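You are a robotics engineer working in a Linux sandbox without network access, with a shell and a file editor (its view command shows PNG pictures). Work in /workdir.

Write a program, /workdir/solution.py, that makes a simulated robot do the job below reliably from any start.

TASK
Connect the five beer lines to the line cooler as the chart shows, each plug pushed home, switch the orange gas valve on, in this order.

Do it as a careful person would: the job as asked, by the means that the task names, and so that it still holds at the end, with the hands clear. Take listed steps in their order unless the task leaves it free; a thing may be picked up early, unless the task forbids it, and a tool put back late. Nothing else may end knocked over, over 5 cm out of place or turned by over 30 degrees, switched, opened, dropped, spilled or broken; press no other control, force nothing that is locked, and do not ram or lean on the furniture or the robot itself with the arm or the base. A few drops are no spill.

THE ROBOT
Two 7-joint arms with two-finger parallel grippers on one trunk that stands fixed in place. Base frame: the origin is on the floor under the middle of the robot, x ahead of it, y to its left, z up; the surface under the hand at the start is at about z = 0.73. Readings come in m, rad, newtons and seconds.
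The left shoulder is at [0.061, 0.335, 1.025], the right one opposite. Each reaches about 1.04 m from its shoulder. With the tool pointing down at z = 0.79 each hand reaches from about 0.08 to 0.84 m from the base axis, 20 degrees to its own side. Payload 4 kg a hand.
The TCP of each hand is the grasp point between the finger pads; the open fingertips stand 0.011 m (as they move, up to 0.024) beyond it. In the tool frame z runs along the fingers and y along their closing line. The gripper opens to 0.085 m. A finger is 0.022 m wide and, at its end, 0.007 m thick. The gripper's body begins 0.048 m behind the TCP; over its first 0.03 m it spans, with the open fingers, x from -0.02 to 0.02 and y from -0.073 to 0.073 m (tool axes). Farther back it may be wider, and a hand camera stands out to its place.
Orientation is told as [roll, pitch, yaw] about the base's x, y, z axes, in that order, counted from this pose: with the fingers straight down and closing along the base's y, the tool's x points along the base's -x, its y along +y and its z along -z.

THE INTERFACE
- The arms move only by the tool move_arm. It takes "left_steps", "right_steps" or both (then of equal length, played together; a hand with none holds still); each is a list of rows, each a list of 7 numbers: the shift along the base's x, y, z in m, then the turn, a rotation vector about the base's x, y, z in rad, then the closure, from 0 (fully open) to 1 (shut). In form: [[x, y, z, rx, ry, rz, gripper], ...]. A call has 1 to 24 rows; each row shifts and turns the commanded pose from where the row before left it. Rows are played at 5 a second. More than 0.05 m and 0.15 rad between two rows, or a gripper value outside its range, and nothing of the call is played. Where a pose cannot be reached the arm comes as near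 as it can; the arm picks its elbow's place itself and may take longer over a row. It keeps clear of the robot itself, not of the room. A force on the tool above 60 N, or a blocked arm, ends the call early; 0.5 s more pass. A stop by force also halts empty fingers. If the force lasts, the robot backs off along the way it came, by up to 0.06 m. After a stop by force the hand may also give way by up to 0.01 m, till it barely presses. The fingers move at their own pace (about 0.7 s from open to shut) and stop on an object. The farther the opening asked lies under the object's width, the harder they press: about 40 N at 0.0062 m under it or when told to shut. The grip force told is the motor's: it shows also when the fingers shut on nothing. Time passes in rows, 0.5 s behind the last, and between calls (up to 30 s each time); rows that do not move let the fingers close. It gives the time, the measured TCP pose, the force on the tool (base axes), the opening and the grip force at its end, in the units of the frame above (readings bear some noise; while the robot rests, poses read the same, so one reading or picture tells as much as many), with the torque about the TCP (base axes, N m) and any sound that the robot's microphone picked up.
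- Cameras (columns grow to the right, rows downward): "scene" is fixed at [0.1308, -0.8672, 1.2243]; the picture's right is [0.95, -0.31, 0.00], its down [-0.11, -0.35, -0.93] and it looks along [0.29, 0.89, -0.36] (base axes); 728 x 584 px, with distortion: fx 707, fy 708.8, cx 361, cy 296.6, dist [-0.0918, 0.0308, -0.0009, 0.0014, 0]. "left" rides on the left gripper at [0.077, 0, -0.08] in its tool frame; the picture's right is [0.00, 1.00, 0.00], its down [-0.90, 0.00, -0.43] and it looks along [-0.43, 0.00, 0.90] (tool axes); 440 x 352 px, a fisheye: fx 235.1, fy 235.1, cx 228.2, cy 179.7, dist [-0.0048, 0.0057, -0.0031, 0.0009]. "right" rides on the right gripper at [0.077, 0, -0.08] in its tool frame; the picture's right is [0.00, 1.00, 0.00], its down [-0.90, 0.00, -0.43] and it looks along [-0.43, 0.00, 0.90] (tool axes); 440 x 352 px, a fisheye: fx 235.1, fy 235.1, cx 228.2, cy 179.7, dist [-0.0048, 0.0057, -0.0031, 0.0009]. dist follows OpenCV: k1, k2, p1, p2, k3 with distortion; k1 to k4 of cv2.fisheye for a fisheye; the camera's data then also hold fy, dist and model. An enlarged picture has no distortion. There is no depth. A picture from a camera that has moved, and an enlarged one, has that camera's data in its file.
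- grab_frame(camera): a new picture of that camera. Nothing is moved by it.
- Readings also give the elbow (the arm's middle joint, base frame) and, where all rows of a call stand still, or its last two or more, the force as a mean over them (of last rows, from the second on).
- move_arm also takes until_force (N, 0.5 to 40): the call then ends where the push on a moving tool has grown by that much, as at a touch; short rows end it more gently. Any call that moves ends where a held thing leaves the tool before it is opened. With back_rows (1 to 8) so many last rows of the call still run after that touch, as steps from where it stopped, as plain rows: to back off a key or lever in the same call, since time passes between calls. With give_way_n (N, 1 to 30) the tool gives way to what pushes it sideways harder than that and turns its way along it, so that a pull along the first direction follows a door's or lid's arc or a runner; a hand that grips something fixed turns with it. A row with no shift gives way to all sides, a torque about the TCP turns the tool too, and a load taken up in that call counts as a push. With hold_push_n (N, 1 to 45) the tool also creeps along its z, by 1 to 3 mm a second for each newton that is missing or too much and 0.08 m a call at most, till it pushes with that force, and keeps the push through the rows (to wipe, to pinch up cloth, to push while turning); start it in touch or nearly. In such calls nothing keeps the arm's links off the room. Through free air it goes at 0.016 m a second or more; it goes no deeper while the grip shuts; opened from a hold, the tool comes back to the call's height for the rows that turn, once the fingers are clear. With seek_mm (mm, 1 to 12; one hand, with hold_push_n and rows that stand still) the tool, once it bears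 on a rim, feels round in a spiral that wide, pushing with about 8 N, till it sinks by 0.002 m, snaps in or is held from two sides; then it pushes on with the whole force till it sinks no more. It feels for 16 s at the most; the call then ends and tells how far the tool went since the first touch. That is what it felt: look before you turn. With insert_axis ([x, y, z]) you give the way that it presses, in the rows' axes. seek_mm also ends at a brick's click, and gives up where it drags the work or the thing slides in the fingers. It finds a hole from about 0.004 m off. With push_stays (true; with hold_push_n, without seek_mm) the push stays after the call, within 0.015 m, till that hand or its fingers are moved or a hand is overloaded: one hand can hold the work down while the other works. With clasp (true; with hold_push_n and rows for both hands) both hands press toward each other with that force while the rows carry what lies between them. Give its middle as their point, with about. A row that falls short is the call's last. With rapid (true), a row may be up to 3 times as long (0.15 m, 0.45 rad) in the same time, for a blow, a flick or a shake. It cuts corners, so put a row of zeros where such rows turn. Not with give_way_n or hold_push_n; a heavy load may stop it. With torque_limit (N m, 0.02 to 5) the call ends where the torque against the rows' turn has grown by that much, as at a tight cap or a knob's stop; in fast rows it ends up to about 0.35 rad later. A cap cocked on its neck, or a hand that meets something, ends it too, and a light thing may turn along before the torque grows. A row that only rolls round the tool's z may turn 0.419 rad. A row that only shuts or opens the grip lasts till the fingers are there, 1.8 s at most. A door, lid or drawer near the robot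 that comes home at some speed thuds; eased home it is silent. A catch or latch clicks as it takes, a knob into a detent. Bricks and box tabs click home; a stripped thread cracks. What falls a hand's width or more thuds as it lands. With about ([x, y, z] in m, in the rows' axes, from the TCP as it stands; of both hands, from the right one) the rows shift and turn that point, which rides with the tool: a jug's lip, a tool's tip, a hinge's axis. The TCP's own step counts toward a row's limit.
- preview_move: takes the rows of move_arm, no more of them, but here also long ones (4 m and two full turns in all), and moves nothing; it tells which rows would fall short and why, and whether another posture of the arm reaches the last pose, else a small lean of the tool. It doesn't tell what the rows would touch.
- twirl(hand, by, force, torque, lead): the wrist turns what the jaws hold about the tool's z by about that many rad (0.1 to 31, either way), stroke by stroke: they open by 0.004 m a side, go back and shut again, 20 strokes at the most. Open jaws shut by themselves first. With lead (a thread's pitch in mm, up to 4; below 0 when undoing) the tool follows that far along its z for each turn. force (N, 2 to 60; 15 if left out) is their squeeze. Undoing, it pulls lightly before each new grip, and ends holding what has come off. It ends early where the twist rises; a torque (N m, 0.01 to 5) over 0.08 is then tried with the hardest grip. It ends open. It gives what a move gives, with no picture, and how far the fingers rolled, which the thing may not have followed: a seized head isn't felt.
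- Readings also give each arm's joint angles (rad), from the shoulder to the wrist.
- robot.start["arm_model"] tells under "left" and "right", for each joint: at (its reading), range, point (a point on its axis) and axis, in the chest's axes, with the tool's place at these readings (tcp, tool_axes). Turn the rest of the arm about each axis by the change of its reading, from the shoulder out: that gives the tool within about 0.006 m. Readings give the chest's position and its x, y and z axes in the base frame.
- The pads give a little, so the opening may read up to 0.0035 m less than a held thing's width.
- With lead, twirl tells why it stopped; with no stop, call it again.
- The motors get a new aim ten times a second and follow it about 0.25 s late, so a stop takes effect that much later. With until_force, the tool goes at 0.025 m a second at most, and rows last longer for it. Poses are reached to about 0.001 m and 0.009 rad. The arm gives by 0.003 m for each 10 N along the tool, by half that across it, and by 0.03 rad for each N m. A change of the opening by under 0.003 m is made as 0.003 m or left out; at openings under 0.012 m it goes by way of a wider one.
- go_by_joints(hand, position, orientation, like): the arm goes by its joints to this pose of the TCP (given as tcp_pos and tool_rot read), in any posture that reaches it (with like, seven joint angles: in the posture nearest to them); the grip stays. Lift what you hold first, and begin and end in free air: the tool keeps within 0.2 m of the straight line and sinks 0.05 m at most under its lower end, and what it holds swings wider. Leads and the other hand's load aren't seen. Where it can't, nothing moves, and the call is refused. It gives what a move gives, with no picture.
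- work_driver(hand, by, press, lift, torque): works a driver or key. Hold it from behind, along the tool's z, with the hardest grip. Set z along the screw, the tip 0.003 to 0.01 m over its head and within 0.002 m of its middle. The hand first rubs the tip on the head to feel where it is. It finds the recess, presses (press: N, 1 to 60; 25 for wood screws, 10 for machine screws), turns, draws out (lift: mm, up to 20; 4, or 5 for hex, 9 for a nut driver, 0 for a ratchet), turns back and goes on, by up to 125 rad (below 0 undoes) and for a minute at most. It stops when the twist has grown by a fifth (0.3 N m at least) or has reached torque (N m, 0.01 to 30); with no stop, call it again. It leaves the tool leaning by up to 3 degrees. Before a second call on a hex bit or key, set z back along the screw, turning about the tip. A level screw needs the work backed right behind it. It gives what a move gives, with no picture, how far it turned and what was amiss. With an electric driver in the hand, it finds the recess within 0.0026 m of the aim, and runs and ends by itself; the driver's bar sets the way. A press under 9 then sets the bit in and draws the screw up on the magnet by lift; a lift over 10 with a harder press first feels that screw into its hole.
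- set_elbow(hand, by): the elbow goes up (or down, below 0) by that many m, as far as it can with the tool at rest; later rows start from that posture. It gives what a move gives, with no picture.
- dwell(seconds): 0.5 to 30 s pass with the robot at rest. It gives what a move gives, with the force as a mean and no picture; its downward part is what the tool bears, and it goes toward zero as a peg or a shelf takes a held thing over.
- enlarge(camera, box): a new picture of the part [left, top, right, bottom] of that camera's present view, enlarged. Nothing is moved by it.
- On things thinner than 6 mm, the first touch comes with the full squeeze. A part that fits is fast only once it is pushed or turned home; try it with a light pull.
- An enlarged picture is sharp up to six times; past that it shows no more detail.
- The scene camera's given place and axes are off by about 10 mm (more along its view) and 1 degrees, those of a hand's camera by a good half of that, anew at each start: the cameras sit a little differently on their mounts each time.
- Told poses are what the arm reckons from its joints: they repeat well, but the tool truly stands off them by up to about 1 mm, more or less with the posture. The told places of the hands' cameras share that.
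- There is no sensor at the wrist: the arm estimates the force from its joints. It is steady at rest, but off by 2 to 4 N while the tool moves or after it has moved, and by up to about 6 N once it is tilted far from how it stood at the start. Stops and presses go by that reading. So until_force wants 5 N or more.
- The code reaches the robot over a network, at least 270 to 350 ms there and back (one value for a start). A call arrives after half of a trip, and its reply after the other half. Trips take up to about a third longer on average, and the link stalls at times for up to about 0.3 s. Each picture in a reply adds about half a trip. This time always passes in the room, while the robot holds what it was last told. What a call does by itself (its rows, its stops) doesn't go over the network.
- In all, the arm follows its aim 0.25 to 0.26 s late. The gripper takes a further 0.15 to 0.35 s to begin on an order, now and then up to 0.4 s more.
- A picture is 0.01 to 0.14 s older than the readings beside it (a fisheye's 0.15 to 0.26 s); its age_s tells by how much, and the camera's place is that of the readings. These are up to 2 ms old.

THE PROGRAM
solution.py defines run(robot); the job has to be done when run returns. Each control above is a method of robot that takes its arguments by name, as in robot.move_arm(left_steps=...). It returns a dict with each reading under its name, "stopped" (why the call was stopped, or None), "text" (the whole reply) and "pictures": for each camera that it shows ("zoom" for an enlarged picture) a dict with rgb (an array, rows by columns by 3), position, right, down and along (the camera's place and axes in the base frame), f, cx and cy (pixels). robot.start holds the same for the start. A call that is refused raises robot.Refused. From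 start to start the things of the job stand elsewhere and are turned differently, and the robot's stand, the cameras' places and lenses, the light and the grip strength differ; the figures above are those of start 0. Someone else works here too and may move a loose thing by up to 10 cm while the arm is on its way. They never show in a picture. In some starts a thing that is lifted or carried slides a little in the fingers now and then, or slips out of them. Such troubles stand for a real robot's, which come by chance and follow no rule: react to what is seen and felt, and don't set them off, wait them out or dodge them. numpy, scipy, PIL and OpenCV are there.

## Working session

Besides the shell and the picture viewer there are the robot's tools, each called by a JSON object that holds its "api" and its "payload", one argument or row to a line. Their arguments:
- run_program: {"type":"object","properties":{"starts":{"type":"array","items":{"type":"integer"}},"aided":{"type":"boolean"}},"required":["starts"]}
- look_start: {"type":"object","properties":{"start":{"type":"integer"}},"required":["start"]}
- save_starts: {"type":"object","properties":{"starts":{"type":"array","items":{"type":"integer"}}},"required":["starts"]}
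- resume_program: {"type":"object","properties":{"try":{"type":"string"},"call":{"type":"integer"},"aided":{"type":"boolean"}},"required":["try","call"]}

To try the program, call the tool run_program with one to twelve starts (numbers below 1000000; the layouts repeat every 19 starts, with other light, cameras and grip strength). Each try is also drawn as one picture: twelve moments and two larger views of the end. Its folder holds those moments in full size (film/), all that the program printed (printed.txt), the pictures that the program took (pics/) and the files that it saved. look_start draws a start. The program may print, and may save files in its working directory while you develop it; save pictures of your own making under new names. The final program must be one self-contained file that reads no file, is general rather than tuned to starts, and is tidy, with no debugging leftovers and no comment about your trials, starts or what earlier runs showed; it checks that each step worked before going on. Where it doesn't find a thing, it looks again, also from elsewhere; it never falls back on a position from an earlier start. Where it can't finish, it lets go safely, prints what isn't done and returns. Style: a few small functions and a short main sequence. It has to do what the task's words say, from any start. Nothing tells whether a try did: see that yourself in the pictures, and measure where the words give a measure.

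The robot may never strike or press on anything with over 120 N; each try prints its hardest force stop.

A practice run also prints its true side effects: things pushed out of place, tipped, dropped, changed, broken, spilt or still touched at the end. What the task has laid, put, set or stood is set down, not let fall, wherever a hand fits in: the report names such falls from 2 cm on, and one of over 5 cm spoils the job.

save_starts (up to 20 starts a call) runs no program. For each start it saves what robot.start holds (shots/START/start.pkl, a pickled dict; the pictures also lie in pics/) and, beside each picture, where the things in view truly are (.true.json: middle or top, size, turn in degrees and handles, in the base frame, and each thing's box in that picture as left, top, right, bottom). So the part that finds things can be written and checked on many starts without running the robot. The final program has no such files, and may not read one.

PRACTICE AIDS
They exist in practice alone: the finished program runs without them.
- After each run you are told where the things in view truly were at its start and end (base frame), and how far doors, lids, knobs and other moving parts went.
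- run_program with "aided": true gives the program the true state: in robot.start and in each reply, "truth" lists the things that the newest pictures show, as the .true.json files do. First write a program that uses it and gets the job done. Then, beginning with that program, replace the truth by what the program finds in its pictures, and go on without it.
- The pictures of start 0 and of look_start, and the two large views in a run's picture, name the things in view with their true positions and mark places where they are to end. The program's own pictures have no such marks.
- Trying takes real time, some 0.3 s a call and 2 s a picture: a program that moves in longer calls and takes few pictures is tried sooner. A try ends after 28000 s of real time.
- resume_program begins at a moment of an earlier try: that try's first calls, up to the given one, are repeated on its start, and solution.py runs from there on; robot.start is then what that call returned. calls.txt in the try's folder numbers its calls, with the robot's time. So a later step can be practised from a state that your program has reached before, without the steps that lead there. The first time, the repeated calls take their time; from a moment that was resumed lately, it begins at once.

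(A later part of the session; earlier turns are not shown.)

```bash
cd /workdir/src; cat d_moves.py | head -420
```

```text
# ---------------------------------------------------------------- holding a plug

Grasp = namedtuple("Grasp", "cost pose")


class Landing(namedtuple("Landing", "cost shift side gap retreat", defaults=(0, 0, 0, WIDE_GAP, 0))):
    """A way to a grasp: down at the side, across just over the plug, down beside it, and along it by the shift.

    The retreat then draws the plug out from under the lines that lie across it.
    """

    def poses(self, grasp):
        down = shifted(grasp, self.shift)
        return shifted(hover(down, 0.0175), self.side), hover(down, 0.0175), down


def hover(pose, height=0.075):
    return shifted(pose, -height * pose.axes[:, 2])


def in_hand(pose, held):
    """Where a plug that is given in tool axes is when the hand has that pose."""
    return Plug(pose.at + pose.axes @ held.at, pose.axes @ held.axis)


def as_held(pose, plug):
    """The plug in tool axes, once the fingers have closed on it in that pose."""
    return Plug((plug.at - pose.at) @ pose.axes * (1, 0, 1), unit(plug.axis @ pose.axes * (1, 0, 1)))


def tipped(held, by):
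    """The held plug, turned about its tip so that it calls for that much more lean of the hand."""
    axis = unit(held.axis + (0, 0, by))
    return Plug(held.at + PLUG_TIP * (held.axis - axis), axis)


def holding(held, plug, roll):
    """The hand's pose that brings the held plug to the place of that level one."""
    axes = attitude(yaw_of(plug.axis), roll, np.arcsin(held.axis[2]), flipped=held.axis[0] > 0)
    return Pose(plug.at - axes @ held.at, axes)


def home_pose(cell, socket, held):
    """The pose, rolled as little as the arm allows, that has the held plug home in the socket; or None."""
    inward = socket.row.inward
    for roll in sorted(np.linspace(-0.6, 0.6, 13), key=abs):
        home = holding(held, socket.plug(), roll)
        if cell.left.reaches(shifted(home, -(STAGE + 0.004) * inward), shifted(home, 0.03 * inward)):
            if cell.room([home], 2 * PLUG_RADIUS) > 0.001:
                return home
    return None


def grasp_pose(cell, plug, flipped, roll, lean):
    """The pose that takes the plug as deep as the counter allows; None if the pads would not get round it."""
    axes = attitude(yaw_of(plug.axis), roll, lean + np.arcsin(plug.axis[2]), flipped)
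    middle = plug.at + (GRIP_AT + 0.02 * max(lean - 0.35, 0)) * plug.axis
    corner = np.abs(axes[2, :2]) @ (0.011, NARROW_GAP / 2 + 0.007)
    bite = min(0.005, (middle[2] - cell.counter - 0.0005 - corner) / -axes[2, 2])
    return Pose(middle - (FINGERTIP - bite) * axes[:, 2], axes) if bite + 0.0055 * abs(axes[2, 0]) > -0.0005 else None


def feasible(cell, pose):
    way = [pose, hover(pose, 0.035), hover(pose)]
    return cell.left.turns_to(pose) and cell.left.reaches(*way) and cell.room(way, WIDE_GAP) > 0.003


def plan_grasp(cell, socket, plug):
    """The best way to take the plug such that it can go into the socket, even if it tips a little; or None."""
    options = [(abs(roll) + abs(lean - 0.35) + 0.3 * flipped, flipped, roll, lean) for flipped, roll, lean
               in itertools.product((False, True), (0, 0.09, -0.09), (0.28, 0.35, 0.39, 0.46, 0.57, 0.68))]
    for cost, *stance in sorted(options):
        pose = grasp_pose(cell, plug, *stance)
        if pose and feasible(cell, pose):
            if all(home_pose(cell, socket, tipped(as_held(pose, plug), by)) for by in (0, -0.04)):
                return Grasp(cost, pose)
    return None


def plan_hold(cell, place):
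    """The best way to take hold of a plug or a line just to pull it, or None."""
    options = [(abs(skew) + abs(roll) + 0.5 * abs(lean), skew, flipped, roll, lean) for skew, flipped, roll, lean
               in itertools.product((0, 0.25, -0.25, 0.5, -0.5), (False, True), np.linspace(-0.45, 0.45, 11), (0, 0.2, -0.2))]
    for cost, skew, *stance in sorted(options):
        pose = grasp_pose(cell, Plug(place.at, heading(yaw_of(place.axis) + skew)), *stance)
        if pose and feasible(cell, pose):
            return Grasp(cost, pose)
    return None


def obstruction(cell, views, colour, plug, pose, neighbours):
    """Places round the plug (along it, aside), and how surely something lies there or hangs over them.

    Over is meant the way that the fingers come.
    """
    along, aside = (part.ravel() for part in np.meshgrid(np.arange(-0.06, 0.05, 0.002), np.arange(-0.054, 0.055, 0.002)))
    floor = plug.at + np.c_[along, aside] @ level_axes(yaw_of(plug.axis)).T[:2]
    heights = np.arange(0.002, 0.056, 0.003)
    points = floor + (cell.counter + heights - plug.at[2])[:, None, None] * pose.axes[:, 2] / pose.axes[2, 2]
    taken = np.max([crowding(views, name, points) * ((name != colour) | (np.abs(aside) > 0.011)) for name in COLOURS], 0)
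    boxes = [Box(other.at + 0.005 * other.axis, level_axes(yaw_of(other.axis)), np.array([0.026, 0.006, 0.02]))
             for other in neighbours if np.linalg.norm((other.at - plug.at)[:2]) > 0.012]
    lying = np.maximum(taken[heights < 0.016].max(0), clearance(floor, boxes) < 0)
    return along, aside, lying, taken[heights > 0.018].max(0)


def landings(cell, views, colour, plug, pose, neighbours):
    """Ways to bring the fingers down beside the plug, best first."""
    along, aside, lying, hanging = obstruction(cell, views, colour, plug, pose, neighbours)
    ahead, left, _ = level_axes(yaw_of(plug.axis)).T
    gaps = (WIDE_GAP, NARROW_GAP) if abs(pose.axes[2, 1]) < 0.05 else (NARROW_GAP,)
    crossings = along[(np.maximum(lying, hanging) > 0.5) & (np.abs(aside) < 0.0135)]
    found = []
    for shift, side in itertools.product((0, -0.012, -0.024, -0.036, 0.012, 0.024, 0.036), (0, 0.03, -0.03)):
        retreat = np.max(PLUG_TIP + 0.012 - crossings[crossings > shift], initial=0)
        way = Landing(0, shift * ahead, side * left, WIDE_GAP, -min(retreat, 0.06) * ahead)
        if (shift or side) and not all(feasible(cell, other) for other in way.poses(pose)):
            continue
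        beside = np.abs(along - GRIP_AT - shift) < 0.0125
        for gap in gaps:
            cost = (2 * lying[beside & (np.abs(np.abs(aside) - gap / 2 - 0.0035) < 0.004)].mean()
                    + 3 * hanging[beside & (np.abs(aside - side) < gap / 2 + 0.008)].mean()
                    + 3 * abs(shift) + 4 * abs(side) + 0.03 * np.sign(shift) ** 2 + 0.02 * (shift > 0)
                    + 0.02 * (gap == NARROW_GAP))
            found.append(way._replace(cost=cost, gap=gap))
    return sorted(found, key=lambda way: way.cost)


def seize(cell, pose, landing):
    """Goes that way to the pose and closes. True if it got there and the fingers closed on something."""
    hand, (entry, over, down) = cell.left, landing.poses(pose)
    hand.opening = landing.gap
    cell.travel(hand, hover(entry, 0.04))
    if not hand.move(entry, over, down, guard=7, step=0.004) and np.linalg.norm(hand.pose.at - down.at) > 0.005:
        return False
    if np.any(landing.shift):
        hand.move(at_height(pose, max(pose.at[2], hand.pose.at[2]) + 0.0005), guard=10)
    if np.linalg.norm(hand.pose.at - pose.at) > 0.0055:
        return False
    hand.grip(0)
    return hand.gap > 0.001


def holds_plug(hand):
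    return 0.012 < hand.gap < 0.0172


def measure_held(pose, view, colour, held, worst=0.15):
    """The held plug as the view shows it; None if it is gone or has slid too far for a safe hold."""
    plug = in_hand(pose, held)
    axes = np.column_stack([plug.axis, pose.axes[:, 1], np.cross(plug.axis, pose.axes[:, 1])])
    fits = [fit_plug([view], colour, Plug(plug.at + slip * plug.axis, plug.axis), axes,
                     (0.003, 0.001, 0.0014, 0, 0.05, 0), 0.005) for slip in (0, 0.008, -0.008)]
    seen, misfit = min(fits, key=lambda fit: fit[1] + 2 * np.linalg.norm(fit[0].at - plug.at))
    print('SLID', np.round(1000 * (seen.at - plug.at) @ axes, 1), _err(seen, colour), 'misfit', [round(float(f[1]), 3) for f in fits])  # DEV
    if misfit > worst or (np.abs((seen.at - plug.at) @ axes) > (0.004, 0.003, 0.003)).any():
        return None
    return Plug((seen.at - pose.at) @ pose.axes, seen.axis @ pose.axes)


def let_go(cell):
    """Opens as wide as there is room for and draws the fingers back."""
    hand = cell.left
    hand.grip(0.04 if cell.room([hand.pose], 0.04) > 0.002 else WIDE_GAP)
    hand.move(hover(hand.aim, 0.05), settle=True)


# ---------------------------------------------------------------- moving a plug to a better place

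def on_counter(cell, back, side):
    """The place that far in front of the cooler's ports and to their left."""
    return cell.cooler.middle - back * cell.cooler.inward + side * cell.cooler.left - SOCKET_HEIGHT * UP


def before_sockets(cell, point):
    """How far the point is in front of the sockets."""
    return (cell.cooler.middle - point) @ cell.cooler.inward


def look_down(cell, place, turn=0):
    """Brings the left hand's camera high over the place; turn picks one of several ways to stand."""
    unwind(cell)
    poses = [cell.left.eased(overhead(place, attitude(cell.cooler.yaw + yaw, lean=-0.15), height))
             for height in (0.3, 0.38) for yaw in np.roll((1.3, 2.4, 0.3), turn)]
    cell.travel(cell.left, next((pose for pose in poses if cell.room([pose]) > 0.015), ready(cell.left)))


def failures(cell, place, within=0.025):
    """How often the hand has come away empty from there."""
    return sum(np.linalg.norm((miss - place.at)[:2]) < within for miss in cell.misses)


def dragged(plug, hold, way):
    """Where the plug goes when it, or its line, is held at that point and shifted that way."""
    tether, lead = (plug.at - hold) * (1, 1, 0), (plug.at - hold - way) * (1, 1, 0)
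    if np.linalg.norm(tether) < 0.05:
        return Plug(plug.at + way, plug.axis)
    return Plug(plug.at - max(np.linalg.norm(lead) - np.linalg.norm(tether), 0) * unit(lead), unit(lead))


def choose_pull(cell, socket, view, plug, line, pose):
    """The shift of a hand in that pose that brings the plug to a clear place where it can be taken; or None."""
    colours, others, options = view.others(None), view.others(socket.colour), []
    hold = at_height(shifted(pose, FINGERTIP * pose.axes[:, 2]), plug.at[2]).at
    anchors = [other.hole for other in cell.filled if other.colour == socket.colour]
    for reach, bearing in itertools.product((0.06, 0.09, 0.13, 0.18), np.linspace(-np.pi, np.pi, 16, endpoint=False)):
        way = reach * heading(yaw_of(plug.axis) + bearing)
        end = dragged(plug, hold, way)
        patch = grid(end.at, *level_axes(yaw_of(end.axis)).T[:2], 0.06, 0.05, 0.002)
        foreign = np.min([np.linalg.norm((patch - place.at)[..., :2], axis=-1) for place in [plug, *line]], 0) > 0.01
        lane = grid(hold + way / 2, *level_axes(yaw_of(way)).T[:2], reach + 0.02, 0.03, 0.002)
        clutter = ((view.warp(colours, patch) * foreign).mean() + 0.5 * view.warp(others, lane).mean()
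                   + 0.2 * (1 - view.warp(np.ones_like(colours), patch).mean()))
        stretch = sum(np.linalg.norm(hold + way - at) + np.linalg.norm(hold - plug.at) - 0.38 for at in anchors)
        back = before_sockets(cell, end.at)
        if 0.04 < back < 0.22 and np.linalg.norm(end.at - plug.at) > 0.045:
            options.append((0.4 * reach + 0.02 * np.cos(bearing) + 0.4 * clutter + max(0.1 - back, 0) + max(stretch, 0)
                            + 0.03 * failures(cell, end), way))
    best, most = None, 0
    for _, way in sorted(options, key=lambda option: option[0]):
        if feasible(cell, shifted(pose, way)) and cell.room(between(pose, shifted(pose, way), 0.02)) > 0.001:
            takeable = sum(bool(plan_grasp(cell, socket, dragged(plug, hold, k * way))) for k in (0.6, 1))
            if takeable == 2:
                return way
            if takeable + 1 > most:
                best, most = way, takeable + 1
    return best


def pull(cell, colour, plug, way):
    """Shifts what the hand holds, the plug or its line, that way and just clear of the counter."""
    hand, start = cell.left, cell.left.pose
    print('PULL', plug.at, np.round(angles_of(start.axes), 2), way)  # DEV
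    hand.move(shifted(start, 0.004 * UP), shifted(start, way + 0.004 * UP), guard=10)
    cell.last_seen[colour] = dragged(plug, start.at, hand.pose.at - start.at).at


def lay_down(cell, socket, held):
    """Sets the plug that the hand holds, however poorly, down in a clear place, and lets go."""
    hand, colour = cell.left, socket.colour
    if hand.gap > 0.001:
        out = max(0.09 - before_sockets(cell, in_hand(hand.aim, held).at), 0) * (hand.aim.at[2] > cell.counter + 0.045)
        hand.move(shifted(hand.aim, -out * cell.cooler.inward), guard=12)
        view, seen = hand.look(), in_hand(hand.pose, held)
        plug = Plug(np.r_[seen.at[:2], cell.counter + PLUG_RADIUS], heading(yaw_of(seen.axis)))
        way = choose_pull(cell, socket, view, plug, trace_line(cell, view, colour, seen), hand.pose)
        if way is not None:
            pull(cell, colour, plug, way)
        hand.move(at_height(hand.aim, cell.counter + 0.028), guard=7)
    cell.last_seen[colour] = hand.pose.at - FINGERTIP * UP
    let_go(cell)


def holds_along(cell, view, colour, places, neighbours):
    """Those of the places, on a plug and then along its line, that can be held, with their poses; best first."""
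    options = []
    for number, place in enumerate(places):
        if before_sockets(cell, place.at) < 0.25 and (hold := plan_hold(cell, place)):
            across = hold.pose.axes[:, 0]
            place = Plug(place.at, heading(yaw_of(across * np.sign(across @ place.axis))))
            landing = landings(cell, [view], colour, place, hold.pose, neighbours if number else [])[0]
            cost = hold.cost + landing.cost + 0.04 * number + 0.4 * failures(cell, place, 0.012)
            options.append((cost, place, hold.pose))
    return [option[1:] for option in sorted(options, key=lambda option: option[0])]


def pull_clear(cell, socket, view, plug, line, neighbours):
    """Pulls a plug that can't be taken where it lies to a better place, by its body or else by its line."""
    hand, colour = cell.left, socket.colour
    for place, pose in holds_along(cell, view, colour, [plug, *line[1::2]], neighbours):
        if (way := choose_pull(cell, socket, view, plug, line, pose)) is not None:
            cell.travel(hand, hover(pose))
            views = [view, hand.look(place.at, 0.15)]
            centred = centre_on_line(views[1], colour, place)
            pose = shifted(pose, centred.at - place.at)
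            print('HOLD', place.at, np.round(1000 * (centred.at - place.at)))  # DEV
            if feasible(cell, pose) and seize(cell, pose, landings(cell, views, colour, centred, pose, neighbours)[0]):
                pull(cell, colour, plug, way)
            let_go(cell)
            cell.misses.append(place.at)
            return
    print('NOTE no hold', len(line))  # DEV


def free_plug(cell, socket, plug, neighbours, turn):
    """Looks for the line of a plug that lies badly, at either of its ends, and pulls the plug clear."""
    look_down(cell, plug.at - 0.05 * plug.axis - 0.05 * cell.cooler.inward, turn)
    view = cell.left.look(plug.at - 0.06 * plug.axis, 0.48)
    ends = [(end, trace_line(cell, view, socket.colour, end)) for end in (plug, Plug(plug.at, -plug.axis))]
    pull_clear(cell, socket, view, *ends[len(ends[0][1]) < 4 < len(ends[1][1])], neighbours)


def fetch_end(cell, socket, turn):
    """Follows a line from its connected plug to where it goes out of sight, and pulls that end into the open."""
    for other in [other for other in cell.filled if other.colour == socket.colour]:
        look_down(cell, other.hole - 0.14 * other.row.inward - SOCKET_HEIGHT * UP, turn)
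        view = cell.left.look()
        line = [Plug(place.at, -place.axis) for place in trace_line(cell, view, socket.colour, other.plug(), 64)[::-1]]
        print('NOTE fetch', len(line), line and line[0].at)  # DEV
        if len(line) > 12:
            pull_clear(cell, socket, view, Plug(line[0].at + 0.005 * UP, line[0].axis), line[3:-8][:25], [])


# ---------------------------------------------------------------- taking a plug from the counter

def difficulty(cell, socket, view, plug, neighbours):
    """What it would cost to take that plug."""
    grasp = plan_grasp(cell, socket, plug)
    cost = grasp.cost + landings(cell, [view], socket.colour, plug, grasp.pose, neighbours)[0].cost if grasp else 2
    return cost + 0.2 * failures(cell, plug, 0.012)


def choose_plug(cell, socket, view, plugs, neighbours):
    """Of a line's two plugs, one that is easy to take and whose way to the socket doesn't cross the other's line."""
    passed = np.mean([(plug.at - socket.hole) @ socket.row.left for plug in plugs]) > 0
    return min(plugs, key=lambda plug: difficulty(cell, socket, view, plug, neighbours)
               + (5 if passed else -5) * before_sockets(cell, plug.at))


def find_plug(cell, socket, turn):
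    """Looks down on the counter, first where the line was last seen, for a loose plug for the socket.

    Gives it, the view and all loose plugs in that; or None.
    """
    places = [on_counter(cell, back, side) for back, side in
              ((0.13, -0.25), (0.13, -0.05), (0.13, 0.15), (0.13, -0.43), (0.13, 0.3), (0.04, -0.15), (0.04, 0.1))]
    if socket.colour in cell.last_seen:
        places.sort(key=lambda place: np.linalg.norm(place - cell.last_seen[socket.colour]))
        places.insert(0, np.r_[cell.last_seen[socket.colour][:2], cell.counter])
    for place in places:
        look_down(cell, place, turn)
        for target in (place, None):
            view = cell.left.look(target, 0.36)
            plugs = sight_plugs(cell, view)
            if plugs[socket.colour]:
                neighbours = sum(plugs.values(), [])
                return choose_plug(cell, socket, view, plugs[socket.colour], neighbours), view, neighbours
    return None


def close_in(cell, socket, plug, view):
    """Hovers over the plug and measures it from two views. Gives it, its grasp and those views, or None."""
    hand, colour = cell.left, socket.colour
    for _ in range(3):
        grasp = plan_grasp(cell, socket, plug)
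        if not grasp or not cell.travel(hand, hover(grasp.pose)):
            return None
        views = [view, hand.look(plug.at, 0.15)]
        if located := locate_plug(cell, views, colour, plug):
            grasp = plan_grasp(cell, socket, located)
            return grasp and (located, grasp, views)
        seen = spot_plugs(cell, views[1], colour)
        if not seen:
            return None
        plug, view = min(seen, key=lambda other: np.linalg.norm(other.at - plug.at)), views[1]
    return None


def pick_up(cell, socket, plug, pose, landing):
    """Takes the plug in that pose. Gives it in the tool's axes; a poor hold only moves it to a better place."""
    hand = cell.left
    if not seize(cell, pose, landing):
        return let_go(cell)
    held = as_held(hand.pose, plug)
    if not (holds_plug(hand) and measure_held(hand.pose, hand.look(plug.at, 0.09), socket.colour, held, 0.25)):
        return lay_down(cell, socket, held)
    drawn = shifted(hand.aim, landing.retreat + 0.003 * UP)
    if np.any(landing.retreat) and feasible(cell, drawn):
        hand.move(shifted(hand.aim, 0.003 * UP), drawn, guard=10)
    return held


def take_plug(cell, socket, attempt):
    """Takes a loose plug for the socket. Gives it in the tool's axes, or None if the hand is empty again."""
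    cell.left.opening = WIDE_GAP
    found = find_plug(cell, socket, attempt // 2)
    if not found:
        return fetch_end(cell, socket, attempt)
    plug, overview, neighbours = found
    tries, held = failures(cell, plug), None
    closer = tries % 3 < 2 and close_in(cell, socket, plug, overview)
    ways = landings(cell, closer[2], socket.colour, closer[0], closer[1].pose, neighbours) if closer else []
    print('WAYS', [(round(float(w.cost), 2), round(float(w.shift @ plug.axis), 3), round(float(np.cross(plug.axis, w.side)[2]), 3), w.gap, round(float(np.linalg.norm(w.retreat)), 3)) for w in ways[:4]])  # DEV
    if ways and (ways[0].cost < 0.35 or tries % 3):
        held = pick_up(cell, socket, closer[0], closer[1].pose, ways[tries // 2 % len(ways)])
    elif ways or tries or not plan_grasp(cell, socket, plug):
        free_plug(cell, socket, plug, neighbours, tries)
    if not held:
        cell.misses.append(plug.at)
    return held


# ---------------------------------------------------------------- connecting a plug

def carry(cell, socket, held, home):
    """Brings the held plug, low and along the front of the units, before the socket. True on arrival.

    If a line catches on the way, it goes back.
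    """
    hand, inward = cell.left, socket.row.inward
    height = cell.counter + CARRY_HEIGHT
    start = in_hand(hand.pose, held).at
    lifted = shifted(hand.aim, (height - start[2]) * UP)
    back = min(0.0, (socket.hole - start) @ inward - LANE) * inward
    turned = holding(held, Plug(np.r_[(start + back)[:2], height], inward), 0)
    before = shifted(home, (PLUG_FRONT - LANE) * inward + (height - socket.hole[2]) * UP)
    if hand.move(lifted, shifted(lifted, back), turned, before, shifted(home, -STAGE * inward), guard=12, settle=True):
        return True
    if holds_plug(hand) and hand.reply["stopped"]:
        hand.move(shifted(lifted, back), guard=15)
    return False


def see_hole(view, socket):
    """Where the view shows the socket's hole; its surveyed place if it is hidden."""
    spots = dark_spots(view, 2 * HOLE_RADIUS * view.focal[0] / np.linalg.norm(socket.hole - view.origin))
    seen = [point for point in view.on_plane(spots, socket.hole, socket.row.inward)
            if np.linalg.norm(point - socket.hole) < 0.003]
```

```bash
cd /workdir/src; cat d_moves.py | tail -n +421; cat e_valve.py m_main.py dev.py
```

```text
    return seen[0] if seen else socket.hole


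def take_aim(cell, socket, held):
    """The pose that has the plug home, by a picture of the hole and of the plug in the hand; or None."""
    view = cell.left.look(socket.plug(STAGE - 0.008).at, 0.09)
    held = measure_held(cell.left.pose, view, socket.colour, held)
    for by in (0, 0.03, -0.03, 0.06) if held else ():
        if home := home_pose(cell, socket, tipped(held, by)):
            print('HOLE', np.round(1000 * (see_hole(view, socket) - socket.hole), 1), by)  # DEV
            return shifted(home, see_hole(view, socket) - socket.hole)
    return None


def enter(hand, home, inward):
    """Puts the plug's tip into the hole, feeling for it if need be. True if it is in."""
    hand.move(shifted(home, -0.019 * inward), guard=7)
    if holds_plug(hand):
        hand.move(shifted(home, -0.009 * inward), guard=7, step=0.002)
    if holds_plug(hand) and (home.at - hand.pose.at) @ inward > 0.012:
        print('RIM', np.round(1000 * (hand.pose.at - home.at), 1))  # DEV
        hand.play([hand.aim] * 2, hold_push_n=9, seek_mm=5, insert_axis=inward.tolist())
    return holds_plug(hand) and (home.at - hand.pose.at) @ inward < 0.012


def push_home(hand, inward, rest):
    """Pushes harder step by step, giving way sideways, until the plug snaps in; then eases off. True if it did."""
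    for _ in range(9):
        force = hand.force - rest
        if "snap" in hand.reply["text"] or not holds_plug(hand):
            break
        if not hand.play([shifted(hand.aim, 0.004 * inward + 0.0005 * (force - (force @ inward) * inward))]):
            break
    snapped = "snap" in hand.reply["text"]
    print('PUSHED', hand.force - rest, force, snapped)  # DEV
    hand.play([hand.pose] * 2)
    return snapped


def plug_in(cell, socket, held):
    """Carries the held plug to the socket, pushes it in and lets go. True if it snapped home."""
    hand, inward = cell.left, socket.row.inward
    home = home_pose(cell, socket, held)
    if home and carry(cell, socket, held, home) and (home := take_aim(cell, socket, held)):
        rest = hand.force
        if enter(hand, home, inward) or not holds_plug(hand):
            snapped = push_home(hand, inward, rest)
            let_go(cell)
            cell.filled.add(socket)
            if not snapped:
                cell.last_seen[socket.colour] = home.at
            return snapped
    lay_down(cell, socket, held)
    return False


def shortfall(socket, plug):
    """How far the plug is short of home."""
    return (socket.plug().at - plug.at) @ socket.row.inward if plug else np.inf


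def seated_plug(views, socket):
    """The plug that the views show in the socket, or None. It takes two to tell one that isn't home."""
    axes, drooping = level_axes(socket.row.yaw), heading(socket.row.yaw, 0.19)
    plug, misfit = fit_plug(views[-1:], socket.colour, socket.plug(), axes, (0.004, 0.001, 0.0002, 0, 0.01, 0.01), 0.005)
    print('HOME', socket.colour, np.round(1000 * (plug.at - socket.plug().at), 1), [round(float(misfit), 3)])  # DEV
    if misfit < 0.17 and abs(shortfall(socket, plug)) < HOME_WITHIN:
        return plug
    if len(views) < 2:
        return None
    guesses = socket.plug(0.003), Plug(socket.hole - (PLUG_FRONT + 0.011) * drooping, drooping)
    plug, misfit = min((fit_plug(views[-2:], socket.colour, guess, axes, (0.004, 0.001, 0.0003, 0, turn, turn), 0.005)
                        for guess, turn in zip(guesses, (0.02, 0.06))), key=lambda fit: fit[1])
    print('HOME', socket.colour, np.round(1000 * (plug.at - socket.plug().at), 1), [round(float(misfit), 3), 2])  # DEV
    return plug if misfit < 0.17 and plug.at[2] > socket.hole[2] - 0.012 else None


def sight_socket(cell, socket):
    """The plug in the socket, from as many sides as it takes to see it; or None."""
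    views = []
    unwind(cell)
    for yaw, lean in ((0, 0.15), (0.7, 0.15), (-0.6, 0.3), (0, 0.6)):
        pose = cell.left.eased(facing(socket.plug().at, attitude(socket.row.yaw + yaw, lean=lean), 0.21))
        if cell.room([pose], cell.left.opening) > 0.005 and cell.travel(cell.left, pose):
            views.append(cell.left.look(socket.plug().at, 0.09))
            if plug := seated_plug(views, socket):
                return plug
    return None


def push_again(cell, socket, plug):
    """Takes hold of a plug that sits in its socket and pushes it on, or puts it in anew. True if it snapped home."""
    hand, snapped = cell.left, False
    cell.filled.discard(socket)
    home = home_pose(cell, socket, as_held(grasp_pose(cell, plug, False, 0, 0.39), plug))
    if home:
        pose = grasp_pose(cell, plug, False, angles_of(home.axes)[1], 0.39)
        if seize(cell, pose, Landing()) and holds_plug(hand):
            if shortfall(socket, plug) > 0.006 and hand.move(shifted(pose, -0.025 * plug.axis), guard=10):
                return plug_in(cell, socket, as_held(pose, plug))
            snapped = push_home(hand, socket.row.inward, hand.force)
        let_go(cell)
    cell.filled.add(socket)
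    return snapped


def connect(cell, socket):
    """Gets a plug of the socket's colour home in it, whatever it holds at first."""
    cell.misses.clear()
    for attempt in range(16):
        plug = sight_socket(cell, socket) if socket in cell.filled else None
        if not plug:
            cell.filled.discard(socket)
            held = take_plug(cell, socket, attempt)
            if held and plug_in(cell, socket, held):
                return
        elif shortfall(socket, plug) < HOME_WITHIN or push_again(cell, socket, plug):
            return
    raise CannotFinish(f"the {socket.colour} line could not be connected")


def connect_lines(cell, lines):
    """Connects first the lines whose plugs lie where the connected lines will come to hang."""
    for side in (0.15, -0.25):
        look_down(cell, on_counter(cell, 0.14, side))
        sight_plugs(cell, cell.left.look())
    slack, waiting = on_counter(cell, 0.2, -0.24), list(lines)
    while waiting:
        colour = min(waiting, key=lambda name: np.linalg.norm(cell.last_seen.get(name, slack + 1) - slack))
        waiting.remove(colour)
        for socket in lines[colour]:
            print('=== SOCKET', socket.colour, socket.hole)  # DEV
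            connect(cell, socket)


def check_lines(cell, lines):
    """Looks at every socket, and mends what is amiss, until all ten plugs are seen to be home."""
    sockets = sorted(itertools.chain(*lines.values()), key=lambda socket: -socket.hole[1])
    for _ in range(3):
        amiss = [socket for socket in sockets if shortfall(socket, sight_socket(cell, socket)) > HOME_WITHIN]
        if not amiss:
            return
        for socket in amiss:
            print('=== AMISS', socket.colour, socket.hole)  # DEV
            connect(cell, socket)
    raise CannotFinish("not every plug stays home")


# ---------------------------------------------------------------- the gas valve

Valve = namedtuple("Valve", "pivot yaw")
HANDLE_STENCIL = ((-32, 32, (0, 3, 6), 1.0), (-32, 32, (14, 18), -0.6), (40, 46, (0, 3, 6), -0.4),
                  (-46, -40, (0, 3, 6), -0.4))


def warmth(view):
    """For each pixel, from 0 to 1, how surely it is orange or brass, also where glare has bleached it."""
    red, green, blue = np.moveaxis(view.rgb, -1, 0)
    warm = np.minimum(red - blue, 5 * (green - blue))
    return np.clip((warm - 0.12 * red - 12) / 20, 0, 1) * (red > 0.85 * green)


def spot_handle(cell, view):
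    """The middle and the yaw (either way along it) of the top of the orange handle, or None."""
    def misses(values):
        inside = (HANDLE_LENGTH / 2, HANDLE_WIDTH / 2) - np.abs((places - values[:2]) @ level_axes(values[2])[:2, :2])
        return np.clip(0.5 + inside.min(1) / 0.004, 0, 1) - seen

    plan, points = view.plan(warmth(view), cell.counter + HANDLE_TOP)
    for at, yaw, _ in matches(plan, 0, points, HANDLE_STENCIL, 0.75):
        if clearance(at, cell.units) > 0.03:
            near = np.linalg.norm(points - at, axis=-1) < 0.045
            places, seen = points[near][:, :2], cv2.GaussianBlur(plan, (0, 0), 1.0)[near]
            x, y, yaw = optimize.least_squares(misses, [at[0], at[1], yaw], x_scale=(1, 1, 30)).x
            return np.array([x, y, at[2]]), yaw
    return None


def sight_handle(cell, near, turn=-0.8):
    """The handle as seen from straight above, or None."""
    cell.travel(cell.right, overhead(near, attitude(cell.rail.yaw + turn, lean=-0.15), 0.25))
    return spot_handle(cell, cell.right.look(near, 0.2))


def find_valve(cell):
    """Looks for the handle beside the rail; its pivot is at the end that has the brass post under it."""
    hand, row = cell.right, cell.rail
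    for back, side in ((0.1, -0.22), (0.15, -0.35), (0.15, -0.05), (0.05, -0.3), (0.15, 0.15)):
        place = row.middle - back * row.inward + side * row.left
        cell.travel(hand, facing(place, attitude(row.yaw, lean=0.15), 0.3))
        view = hand.look(place, 0.4)
        handle = spot_handle(cell, view)
        handle = handle and sight_handle(cell, handle[0])
        if handle:
            ends = [Valve(handle[0] - (HANDLE_LENGTH / 2 - HANDLE_HEEL) * heading(yaw), yaw)
                    for yaw in (handle[1], handle[1] + np.pi)]
            posts = [view.warp(warmth(view), grid(end.pivot - 0.042 * UP, row.left, UP, 0.014, 0.02, 0.001)).mean()
                     for end in ends]
            print('POSTS', posts)  # DEV
            if abs(posts[0] - posts[1]) > 0.1:
                return ends[np.argmax(posts)]
    raise CannotFinish("the gas valve was not found")


def on_handle(cell, yaw):
    """The pose that holds the handle when it points that way."""
    return Pose(cell.valve.pivot + 0.042 * heading(yaw) + (FINGERTIP - 0.013) * UP, attitude(yaw + np.pi))


def swing_handle(cell, aim, goal):
    """Swings the held handle from that yaw to the goal, making up for what the arm gives; then eases off."""
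    hand = cell.right
    for _ in range(4):
        lag = (goal - yaw_of(hand.pose.at - cell.valve.pivot) + np.pi) % (2 * np.pi) - np.pi
        print('LAG', lag, hand.reply['right_ft_torque'])  # DEV
        yaws = np.linspace(aim, aim + lag, int(abs(lag) / 0.08) + 2)[1:]
        if lag < 0.01 or not hand.play([on_handle(cell, yaw) for yaw in yaws]):
            break
        aim += lag
    hand.play([hand.pose] * 2)


def switch_on(cell):
    """Turns the handle a quarter turn to the left, toward ON, until it is seen to stand there."""
    hand, on = cell.right, cell.valve.yaw + np.pi / 2
    unwind(cell)
    cell.travel(cell.left, ready(cell.left))
    for attempt in range(5):
        handle = sight_handle(cell, cell.valve.pivot + 0.015 * heading(on - np.pi / 4), -0.8 + 0.3 * attempt)
        if not handle:
            continue
        to_go = (on - handle[1] + np.pi / 4) % np.pi - np.pi / 4
        print('LEFT', to_go)  # DEV
        if to_go < 0.06:
            return
        hand.opening = 0.036
        cell.travel(hand, hover(on_handle(cell, on - to_go), 0.04))
        if hand.move(on_handle(cell, on - to_go), guard=7):
            hand.grip(0)
            if abs(hand.gap - HANDLE_WIDTH) < 0.005:
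                swing_handle(cell, on - to_go, on + 0.02)
        hand.grip(0.036)
        hand.move(hover(hand.aim, 0.05), settle=True)
    raise CannotFinish("the gas valve is not on")


def run(robot):
    cell = Cell(robot)
    try:
        survey(cell)
        lines = read_chart(cell)
        connect_lines(cell, lines)
        check_lines(cell, lines)
        switch_on(cell)
        print('SUCCESS')
    except CannotFinish as e:
        print('FAILED', e)
    unwind(cell)
    cell.travel(cell.left, ready(cell.left))
    park(cell)


# ---- development tracing
import pickle as _pk, sys as _sys, re as _re
np.set_printoptions(precision=4, suppress=True, linewidth=200)
_N = [0]
_T = {'truth': {}}
_look, _play, _rearrange = Hand.look, Hand.play, Hand.rearrange
def _who():
    f = _sys._getframe(2)
    while f.f_code.co_name in ('move', 'travel', 'grip', 'play', '<lambda>', 'g'): f = f.f_back
    return f.f_code.co_name
_cinit = Cell.__init__
def _cinit2(self, robot): _cinit(self, robot); _T['cell'] = self
Cell.__init__ = _cinit2
def _state():
    c = _T['cell']
    if c.rail is None or c.cooler is None: return None
    return dict(rows=[(r.middle, r.yaw, r.pitch) for r in (c.cooler, c.rail)], fixtures=[tuple(b) for b in c.fixtures], filled=[(s.row is c.rail, s.number, s.colour) for s in c.filled], shoulders=[h.shoulder for h in c.hands], mounts=[h.mount for h in c.hands], valve=c.valve and tuple(c.valve), last_seen=dict(c.last_seen))
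def _look2(self, *a, **k):
    v = _look(self, *a, **k); _N[0] += 1
    name = f'v{_N[0]:03d}_{_who()}'; v.name = name
    _pk.dump(dict(picture=v.picture, tool=v.tool_axes, mount=self.mount, hand=self.name, pose=tuple(self.pose), gap=self.gap, truth=_T.get('last'), cell=_state()), open(name + '.pkl', 'wb'))
    print('  PIC', name, 'call', _T.get('n'))
    return v
def _swivel(self):
    p = self.pose; a = unit(p.at - WRIST * p.axes[:, 2] - self.shoulder); up = unit(UP - a * a[2]); v = np.array(self.reply[self.name + '_elbow']) - self.shoulder
    return round(float(np.arctan2(v @ np.cross(up, a) * np.sign(self.shoulder[1]), v @ up)), 2)
def _say(self, who, n, goal):
    l = self.reply
    extra = '|'.join(x for x in l['text'].split('\n') if not x.startswith(('time', 'left_', 'right_', 'chest', 'left joints', 'right joints', 'stopped', 'stops so far')))
    print(f"   m{_T.get('n')} {l['time']} {who} {self.name[0]} n{n}", self.pose.at, np.round(angles_of(self.pose.axes), 2), 'e', np.round(1000 * (self.pose.at - goal.at), 1), 'F', self.force, self.gap, 'sw', _swivel(self), np.round(l[self.name + '_joint angles'], 1) if who in ('rearrange', 'find_plug', 'carry', 'close_in') else '', (l['stopped'] or '')[:90], extra[:260])
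def _play2(self, poses, **k):
    r = _play(self, poses, **k); _say(self, _who(), len(poses), poses[-1]); return r
def _rearrange2(self, pose):
    _rearrange(self, pose); _say(self, 'rearrange', 0, pose)
Hand.look, Hand.play, Hand.rearrange = _look2, _play2, _rearrange2
class _R:
    def __init__(s, r): s._r = r; _T['n'] = 0
    def __getattr__(s, k):
        v = getattr(s._r, k)
        if k in ('start', 'Refused'): return v
        def call(**kw):
            try: rep = v(**kw)
            except s._r.Refused as e: print('REFUSED', k, e); raise
            _T['n'] += 1
            if rep.get('truth') and rep.get('pictures'): _T['last'] = rep['truth']
            return rep
        return call
def _trace(name, show=lambda r, *a: r):
    f = globals()[name]
    def g(*a, **k):
        r = f(*a, **k); print(' ', name, '->', show(r, *a)); return r
    globals()[name] = g
def _err(plug, colour):
    t = [x for x in _T.get('last') or [] if x['name'] == colour + ' plug']
    if not t: return ''
    x = min(t, key=lambda x: np.linalg.norm(plug.at + .005 * plug.axis - x['centre']))
    return f"err {np.round(1000 * (plug.at + .005 * plug.axis - x['centre']), 1)} tilt {x.get('tilt')}"
def _pl(p): return f"{p.at} yaw {np.degrees(yaw_of(p.axis)):.0f} rise {np.degrees(np.arcsin(p.axis[2])):.1f}"
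_trace('find_plug', lambda r, cell, s, *a: r and _pl(r[0]) + ' ' + _err(r[0], s.colour))
_trace('close_in', lambda r, cell, s, *a: r and _pl(r[0]) + ' ' + _err(r[0], s.colour) + f' grasp {np.round(angles_of(r[1].pose.axes), 2)}')
_trace('seize', lambda r, *a: r)
_trace('measure_held', lambda r, pose, view, colour, held, *a: r and f"{r.at} lean {np.arcsin(r.axis[2]):.3f} d {np.round(1000 * (r.at - held.at), 1)} {np.arcsin(r.axis[2]) - np.arcsin(held.axis[2]):.3f} " + _err(in_hand(pose, r), colour))
_trace('find_valve', lambda r, *a: (r, [(t['pivot'], t['now']) for t in _T.get('last') or [] if 'valve' in t['name']]))
_trace('spot_handle')
_run = run
import builtins as _b
_LOG = []
def print(*a):
    _LOG.append(' '.join(str(x) for x in a))
def run(robot):
    if 'arm_model' in robot.start: _pk.dump(dict(arm_model=robot.start['arm_model'], pictures={h: dict(f=p['f'], cx=p['cx'], cy=p['cy'], shape=p['rgb'].shape) for h, p in robot.start['pictures'].items()}), open('start_info.pkl', 'wb'))
    try: _run(_R(robot))
    finally:
        open('log.txt', 'w').write('\n'.join(_LOG) + '\n')
        _b.print('\n'.join([l[:150] for l in _LOG if l.startswith(('FAILED', 'SUCCESS', 'REFUSED', '=== AMISS', 'Not done'))]))
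        _b.print('takes', sum(l.startswith('  find_plug') for l in _LOG), 'rims', sum(l.startswith('RIM') for l in _LOG), 'heard', [h for l in _LOG for h in _re.findall(r'heard: ([a-z, ]+)', l) if h.strip() != 'snap'])
```

```bash
cd /workdir/src; sed -n 335,372p a_base.py; cat ../tools/off.py ../tools/digest.py ../tools/show.py ../tools/ed.py ../tools/resume.py; cat build.sh; ls /workdir/runs | tail -20; ls /workdir/shots | head -30
```

```text
        try:
            self.reply = self.robot.go_by_joints(hand=self.name, position=pose.at.tolist(), orientation=turn.tolist(),
                                                 like=list(ELBOW_OUT))
            self.aim = self.pose
        except self.robot.Refused:
            self.move(pose)

    def grip(self, opening):
        self.opening = opening
        self.play([self.aim] * 3)

    def look(self, target=None, size=0.0):
        """A picture; with a target, one enlarged to about that size around it."""
        if target is None:
            picture = self.robot.grab_frame(camera=self.name)["pictures"][self.name]
            return View(picture, self.pose.axes, self.mount)
        pose, lens = self.pose, self.robot.start["pictures"][self.name]
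        seen = (target - pose.at) @ pose.axes - CAMERA_AT - self.mount[:3]
        seen = seen @ np.column_stack([(0, 1, 0), np.cross(CAMERA_LOOKS, (0, 1, 0)), CAMERA_LOOKS])
        out = np.hypot(*seen[:2]) + 1e-9
        pixel = seen[:2] / out * np.arctan2(out, seen[2]) * lens["f"] + (lens["cx"], lens["cy"])
        frame = np.array(lens["rgb"].shape[1::-1])
        half = min(np.arctan2(size / 2, np.linalg.norm(seen)) * lens["f"], frame[1] / 2)
        pixel = np.clip(pixel, half, frame - half)
        box = [int(v) for v in (*(pixel - half), *(pixel + half))]
        return View(self.robot.enlarge(camera=self.name, box=box)["pictures"]["zoom"], pose.axes, self.mount)


def facing(target, axes, distance):
    """The pose with those axes in which the hand camera looks at the target from that distance."""
    return Pose(target - axes @ (CAMERA_AT + distance * CAMERA_LOOKS), axes)


def overhead(target, axes, height):
    """The pose with those axes in which the hand camera is that high over the target."""
    return Pose(target + height * UP - axes @ CAMERA_AT, axes)
import pickle, numpy as np, sys, glob, os, cv2
np.set_printoptions(precision=4,suppress=True,linewidth=200)
def load_src(parts='a_base b_cell c_plugs d_moves e_valve'):
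    g={}
    for p in parts.split():
        f=f'/workdir/src/{p}.py'
        if os.path.exists(f): exec(compile(open(f).read(),f,'exec'),g)
    return g
G=load_src(); G['_err']=G['_pl']=lambda *a:''; globals().update({k:v for k,v in G.items() if not k.startswith('__')})
def view(path):
    d=pickle.load(open(glob.glob(path+'*')[0] if not path.endswith('.pkl') else path,'rb'))
    v=View(d['picture'],d['tool'],d['mount']); v.d=d; v.name=os.path.basename(path); return v
def sheet(ims,cols,S=440,out='/workdir/v/a.png',names=None):
    o=[]
    for i,a in enumerate(ims):
        a=np.clip(a,0,255).astype(np.uint8)
        if a.ndim==2: a=np.dstack([a]*3)
        k=S/max(a.shape[:2]); a=cv2.resize(np.ascontiguousarray(a),None,fx=k,fy=k,interpolation=cv2.INTER_AREA if k<1 else cv2.INTER_LINEAR)
        b=np.zeros((S,S,3),np.uint8); b[:min(S,a.shape[0]),:min(S,a.shape[1])]=a[:S,:S]
        if names: cv2.putText(b,str(names[i]),(3,S-5),0,0.45,(255,255,255),1)
        o.append(b)
    while len(o)%cols: o.append(np.zeros_like(o[0]))
    cv2.imwrite(out,np.vstack([np.hstack(o[i:i+cols]) for i in range(0,len(o),cols)])[...,::-1])
def cell_from(v):
    s=v.d['cell']; c=Cell.__new__(Cell); c.cooler,c.rail=[Row(*r) for r in s['rows']]; c.fixtures=[Box(*b) for b in s['fixtures']]
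    c.filled={Socket(c.rail if r else c.cooler,n,col) for r,n,col in s['filled']}; c.last_seen={}; c.misses=[]
    c.left,c.right=c.hands=[Hand.__new__(Hand) for _ in range(2)]
    for h,sh in zip(c.hands,s['shoulders']): h.shoulder=sh
    return c
"""digest.py RUN [from view] [to view]: one line per attempt."""
import sys,re
run=sys.argv[1]; lo=int(sys.argv[2]) if len(sys.argv)>2 else 0; hi=int(sys.argv[3]) if len(sys.argv)>3 else 999
out=[];cur='';n=0;nf=0
def flush():
    global cur
    if cur and lo<=n<=hi: print(cur)
    cur=''
for l in open(f'/workdir/runs/{run}/log.txt'):
    l=l.rstrip()
    if m:=re.match(r'  PIC v(\d+)_(\w+) call (\d+)',l): n=int(m[1]); call=m[3]; nf+=m[2]=='find_plug'; continue
    if l.startswith('==='): flush(); cur=re.sub(r'\[ ?[\d.]+ +([-\d.]+).*',lambda m:m[1][:5],l); flush()
    elif m:=re.match(r'  find_plug -> \[(.*?)\] yaw (\S+) rise \S+ ?(?:err \[(.*?)\] tilt (\S+))?',l):
        flush(); p=[float(x) for x in m[1].split()]; e=[round(float(x)) for x in (m[3] or '').split()]
        cur=f' v{n}/c{call}{"("+str(nf)+" looks)" if nf>1 else ""} {p[0]:.3f},{p[1]:.3f} y{m[2]}'+(f' ERR{e} t{m[4]}' if e and max(map(abs,e))>3 else ''); nf=0
    elif l.startswith('  find_plug -> None'): flush(); cur=f' v{n}/c{call} NOTFOUND'; nf=0
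    elif l.startswith('  close_in -> None'): cur+=' CI-None'
    elif l.startswith('HOLD'): cur+=' '+re.sub(r'(\.\d\d)\d+',r'\1',re.sub(r' +',' ',l))
    elif (m:=re.match(r'HOLE .* (\S+)$',l)) and m[1]!='0': cur+=' tipped'+m[1]
    elif m:=re.match(r'  close_in -> \[(.*?)\] yaw (\S+) rise (\S+) ?(?:err \[(.*?)\] tilt \S+)? grasp \[(.*?)\]',l):
        e=[round(float(x)) for x in (m[4] or '').split()]; z=float(m[1].split()[2])
        cur+=f' ci'+(f' z+{1000*z-737.5:.0f}' if z>0.74 else '')+(f' r{m[3]}' if abs(float(m[3]))>3 else '')+(f' ERR{e}' if e and max(map(abs,e))>2 else '')+(f' flip{m[5].split()[2]}' if float(m[5].split()[2])<0 else '')
    elif m:=re.match(r'WAYS \[\((.*?)\)',l): cur+=' w('+m[1].replace(' ','').replace('0.0,','0,')+')'
    elif l.startswith('PULL'): cur+=' PULL['+re.sub(r'(\.\d\d)\d+',r'\1',re.sub(r' +',' ',l.split('[')[-1]))
    elif l.startswith('  seize -> False'): cur+=' SEIZE-F'
    elif m:=re.match(r'SLID \[(.*?)\] ?(?:err \[(.*?)\])?',l):
        d=[round(float(x)) for x in m[1].split()]; e=[round(float(x)) for x in (m[2] or '').split()]
        cur+=' h'+(f'{d}' if max(map(abs,d))>1 else '')+(f'ERR{e}' if e and max(map(abs,e))>2 else '')
    elif l.startswith('  measure_held -> None'): cur+='-None'
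    elif l.startswith('RIM'): cur+=' '+re.sub(r' +',' ',l)
    elif m:=re.match(r'PUSHED \[ *(\S+).* (\w+)$',l): cur+=f' push{m[1]} {m[2]}'
    elif l.startswith(('FAILED','SUCCESS','REFUSED','Not done','LEFT','LAG','NOTE')): flush(); print(l)
    elif m:=re.match(r'HOME (\w+) \[(.*?)\] (.*)',l): cur+=f' {m[1][:3]}{float(m[2].split()[0]):+.1f}'+(m[3] if float(re.findall(r'[\d.]+',m[3])[0])>0.1 else '')
    elif m:=re.match(r'   m\d+ \S+ (\w+) (\w) n(\d+) .* F \[.*?\] (\S+) sw',l):
        if m[1]=='seize' and m[3]=='3' and not 0.014<float(m[4])<0.0155: cur+=f' gap{1000*float(m[4]):.0f}'
        if (h:=re.search(r'heard: ([a-z, ]+)',l)) and h[1].strip()!='snap': cur+=f' HEARD({h[1].strip()} in {m[1]})'
        if 'left the tool' in l: cur+=f' LOST({m[1]})'
        elif 'stopped in' in l and m[1] not in ('enter',): cur+=f' STOP({m[1]})'
        if m[1]=='lay_down' and 'LAY' not in cur[-40:]: cur+=' LAY'
        if m[1]=='rearrange' and n>20: cur+=' ~'
        if 'out of reach' in l: cur+=f' REACH({m[1]})'
flush()
import sys; sys.path.insert(0,'/workdir/tools')
from off import *
S,C,d=int(sys.argv[1]),int(sys.argv[2]),sys.argv[3]
fs=[glob.glob(f'/workdir/runs/{d}/v{int(n):03d}_*')[0] for n in sys.argv[4:]]
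sheet([view(f).rgb[::-1,::-1] for f in fs],C,S,names=[os.path.basename(f)[:-4] for f in fs])
import re
def sub(path, old, new, count=1):
    s = open(path).read()
    assert s.count(old) >= 1, (path, old[:60])
    open(path, 'w').write(s.replace(old, new, count))
def replace_def(path, name, new):
    s = open(path).read()
    m = re.search(r'^def ' + name + r'\(.*?(?=^def |^class |^# -----|^[A-Z]\w* = |\Z)', s, re.S | re.M)
    assert m, name
    tail = '\n\n\n' if m.end() < len(s) else '\n'
    open(path, 'w').write(s[:m.start()] + (new.strip('\n') + tail if new else '') + s[m.end():])
"""resume.py RUNDIR VIEWNUM [sockets to do]: builds a solution.py that goes on from the moment of that view."""
import sys,glob,pickle,re,os,subprocess,base64,numpy as np
run,n=sys.argv[1],int(sys.argv[2]); count=int(sys.argv[3]) if len(sys.argv)>3 else 99
f=glob.glob(f'/workdir/runs/{run}/v{n:03d}_*')[0]; d=pickle.load(open(f,'rb'))
k=int(run.split('start')[1]); p=f'/workdir/runs/{run}/start_info.pkl'
S=pickle.load(open(p if os.path.exists(p) else f'/workdir/shots/{k%19}/start.pkl','rb'))
pics={h:dict(f=S['pictures'][h]['f'],cx=S['pictures'][h]['cx'],cy=S['pictures'][h]['cy'],shape=S['pictures'][h].get('shape') or S['pictures'][h]['rgb'].shape) for h in ('left','right')}
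blob=base64.b64encode(pickle.dumps((d['cell'],S['arm_model'],pics))).decode()
open('/workdir/src/m_resume.py','w').write(f'''

def run(robot):
    import base64
    s, model, pics = _pk.loads(base64.b64decode("{blob}"))
    robot.start.update(arm_model=model, pictures={{h: dict(p, rgb=np.zeros(p['shape'])) for h, p in pics.items()}})
    robot.start.setdefault('chest position', [0, 0, 1.0247])
    c = cell = Cell(robot)
    c.cooler, c.rail = [Row(*r) for r in s['rows']]; c.fixtures = [Box(*b) for b in s['fixtures']]
    c.filled = {{Socket(c.rail if r else c.cooler, n, col) for r, n, col in s['filled']}}; c.last_seen = s['last_seen']; c.valve = Valve(*s['valve'])
    for h, m, sh in zip(c.hands, s['mounts'], s['shoulders']): h.mount = m; h.shoulder = sh
    c.left.opening = WIDE_GAP; park(cell)
    lines = {{col: (Socket(c.cooler, p, col), Socket(c.rail, i, col)) for i, (col, p) in enumerate(zip(COLOURS, (1, 3, 0, 4, 2)))}}
    try:
        half = [col for col in lines if sum(x in c.filled for x in lines[col]) == 1]
        for col in half:
            for x in lines[col]:
                if x not in c.filled: print('=== SOCKET', col, x.hole); connect(cell, x)
        if {count} > 1:
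            connect_lines(cell, {{col: l for col, l in lines.items() if l[0] not in c.filled}})
            check_lines(cell, lines); switch_on(cell)
        print('SUCCESS')
    except CannotFinish as e:
        print('FAILED', e)
    unwind(cell); cell.travel(cell.left, ready(cell.left))
''')
subprocess.run(['sh','/workdir/src/build.sh','m_resume.py'])
print([l for l in open(f'/workdir/runs/{run}/log.txt') if f'PIC v{n:03d}_' in l])
cd /workdir/src; cat a_base.py b_cell.py c_plugs.py d_moves.py $(ls e_valve.py 2>/dev/null) ${1:-m_main.py} dev.py > ../solution.py; python3 -c "import ast;ast.parse(open('/workdir/solution.py').read())"
012_start12
012_start15
012_start18
012_start3
012_start5
013_start15
014_start0
014_start11
014_start18
014_start3
014_start5
014_start7
015_start3
016_start0
017_start0
017_start11
017_start18
017_start2
017_start3
017_start7
0
1
10
11
12
13
14
15
16
17
18
2
3
4
5
6
7
8
9
```

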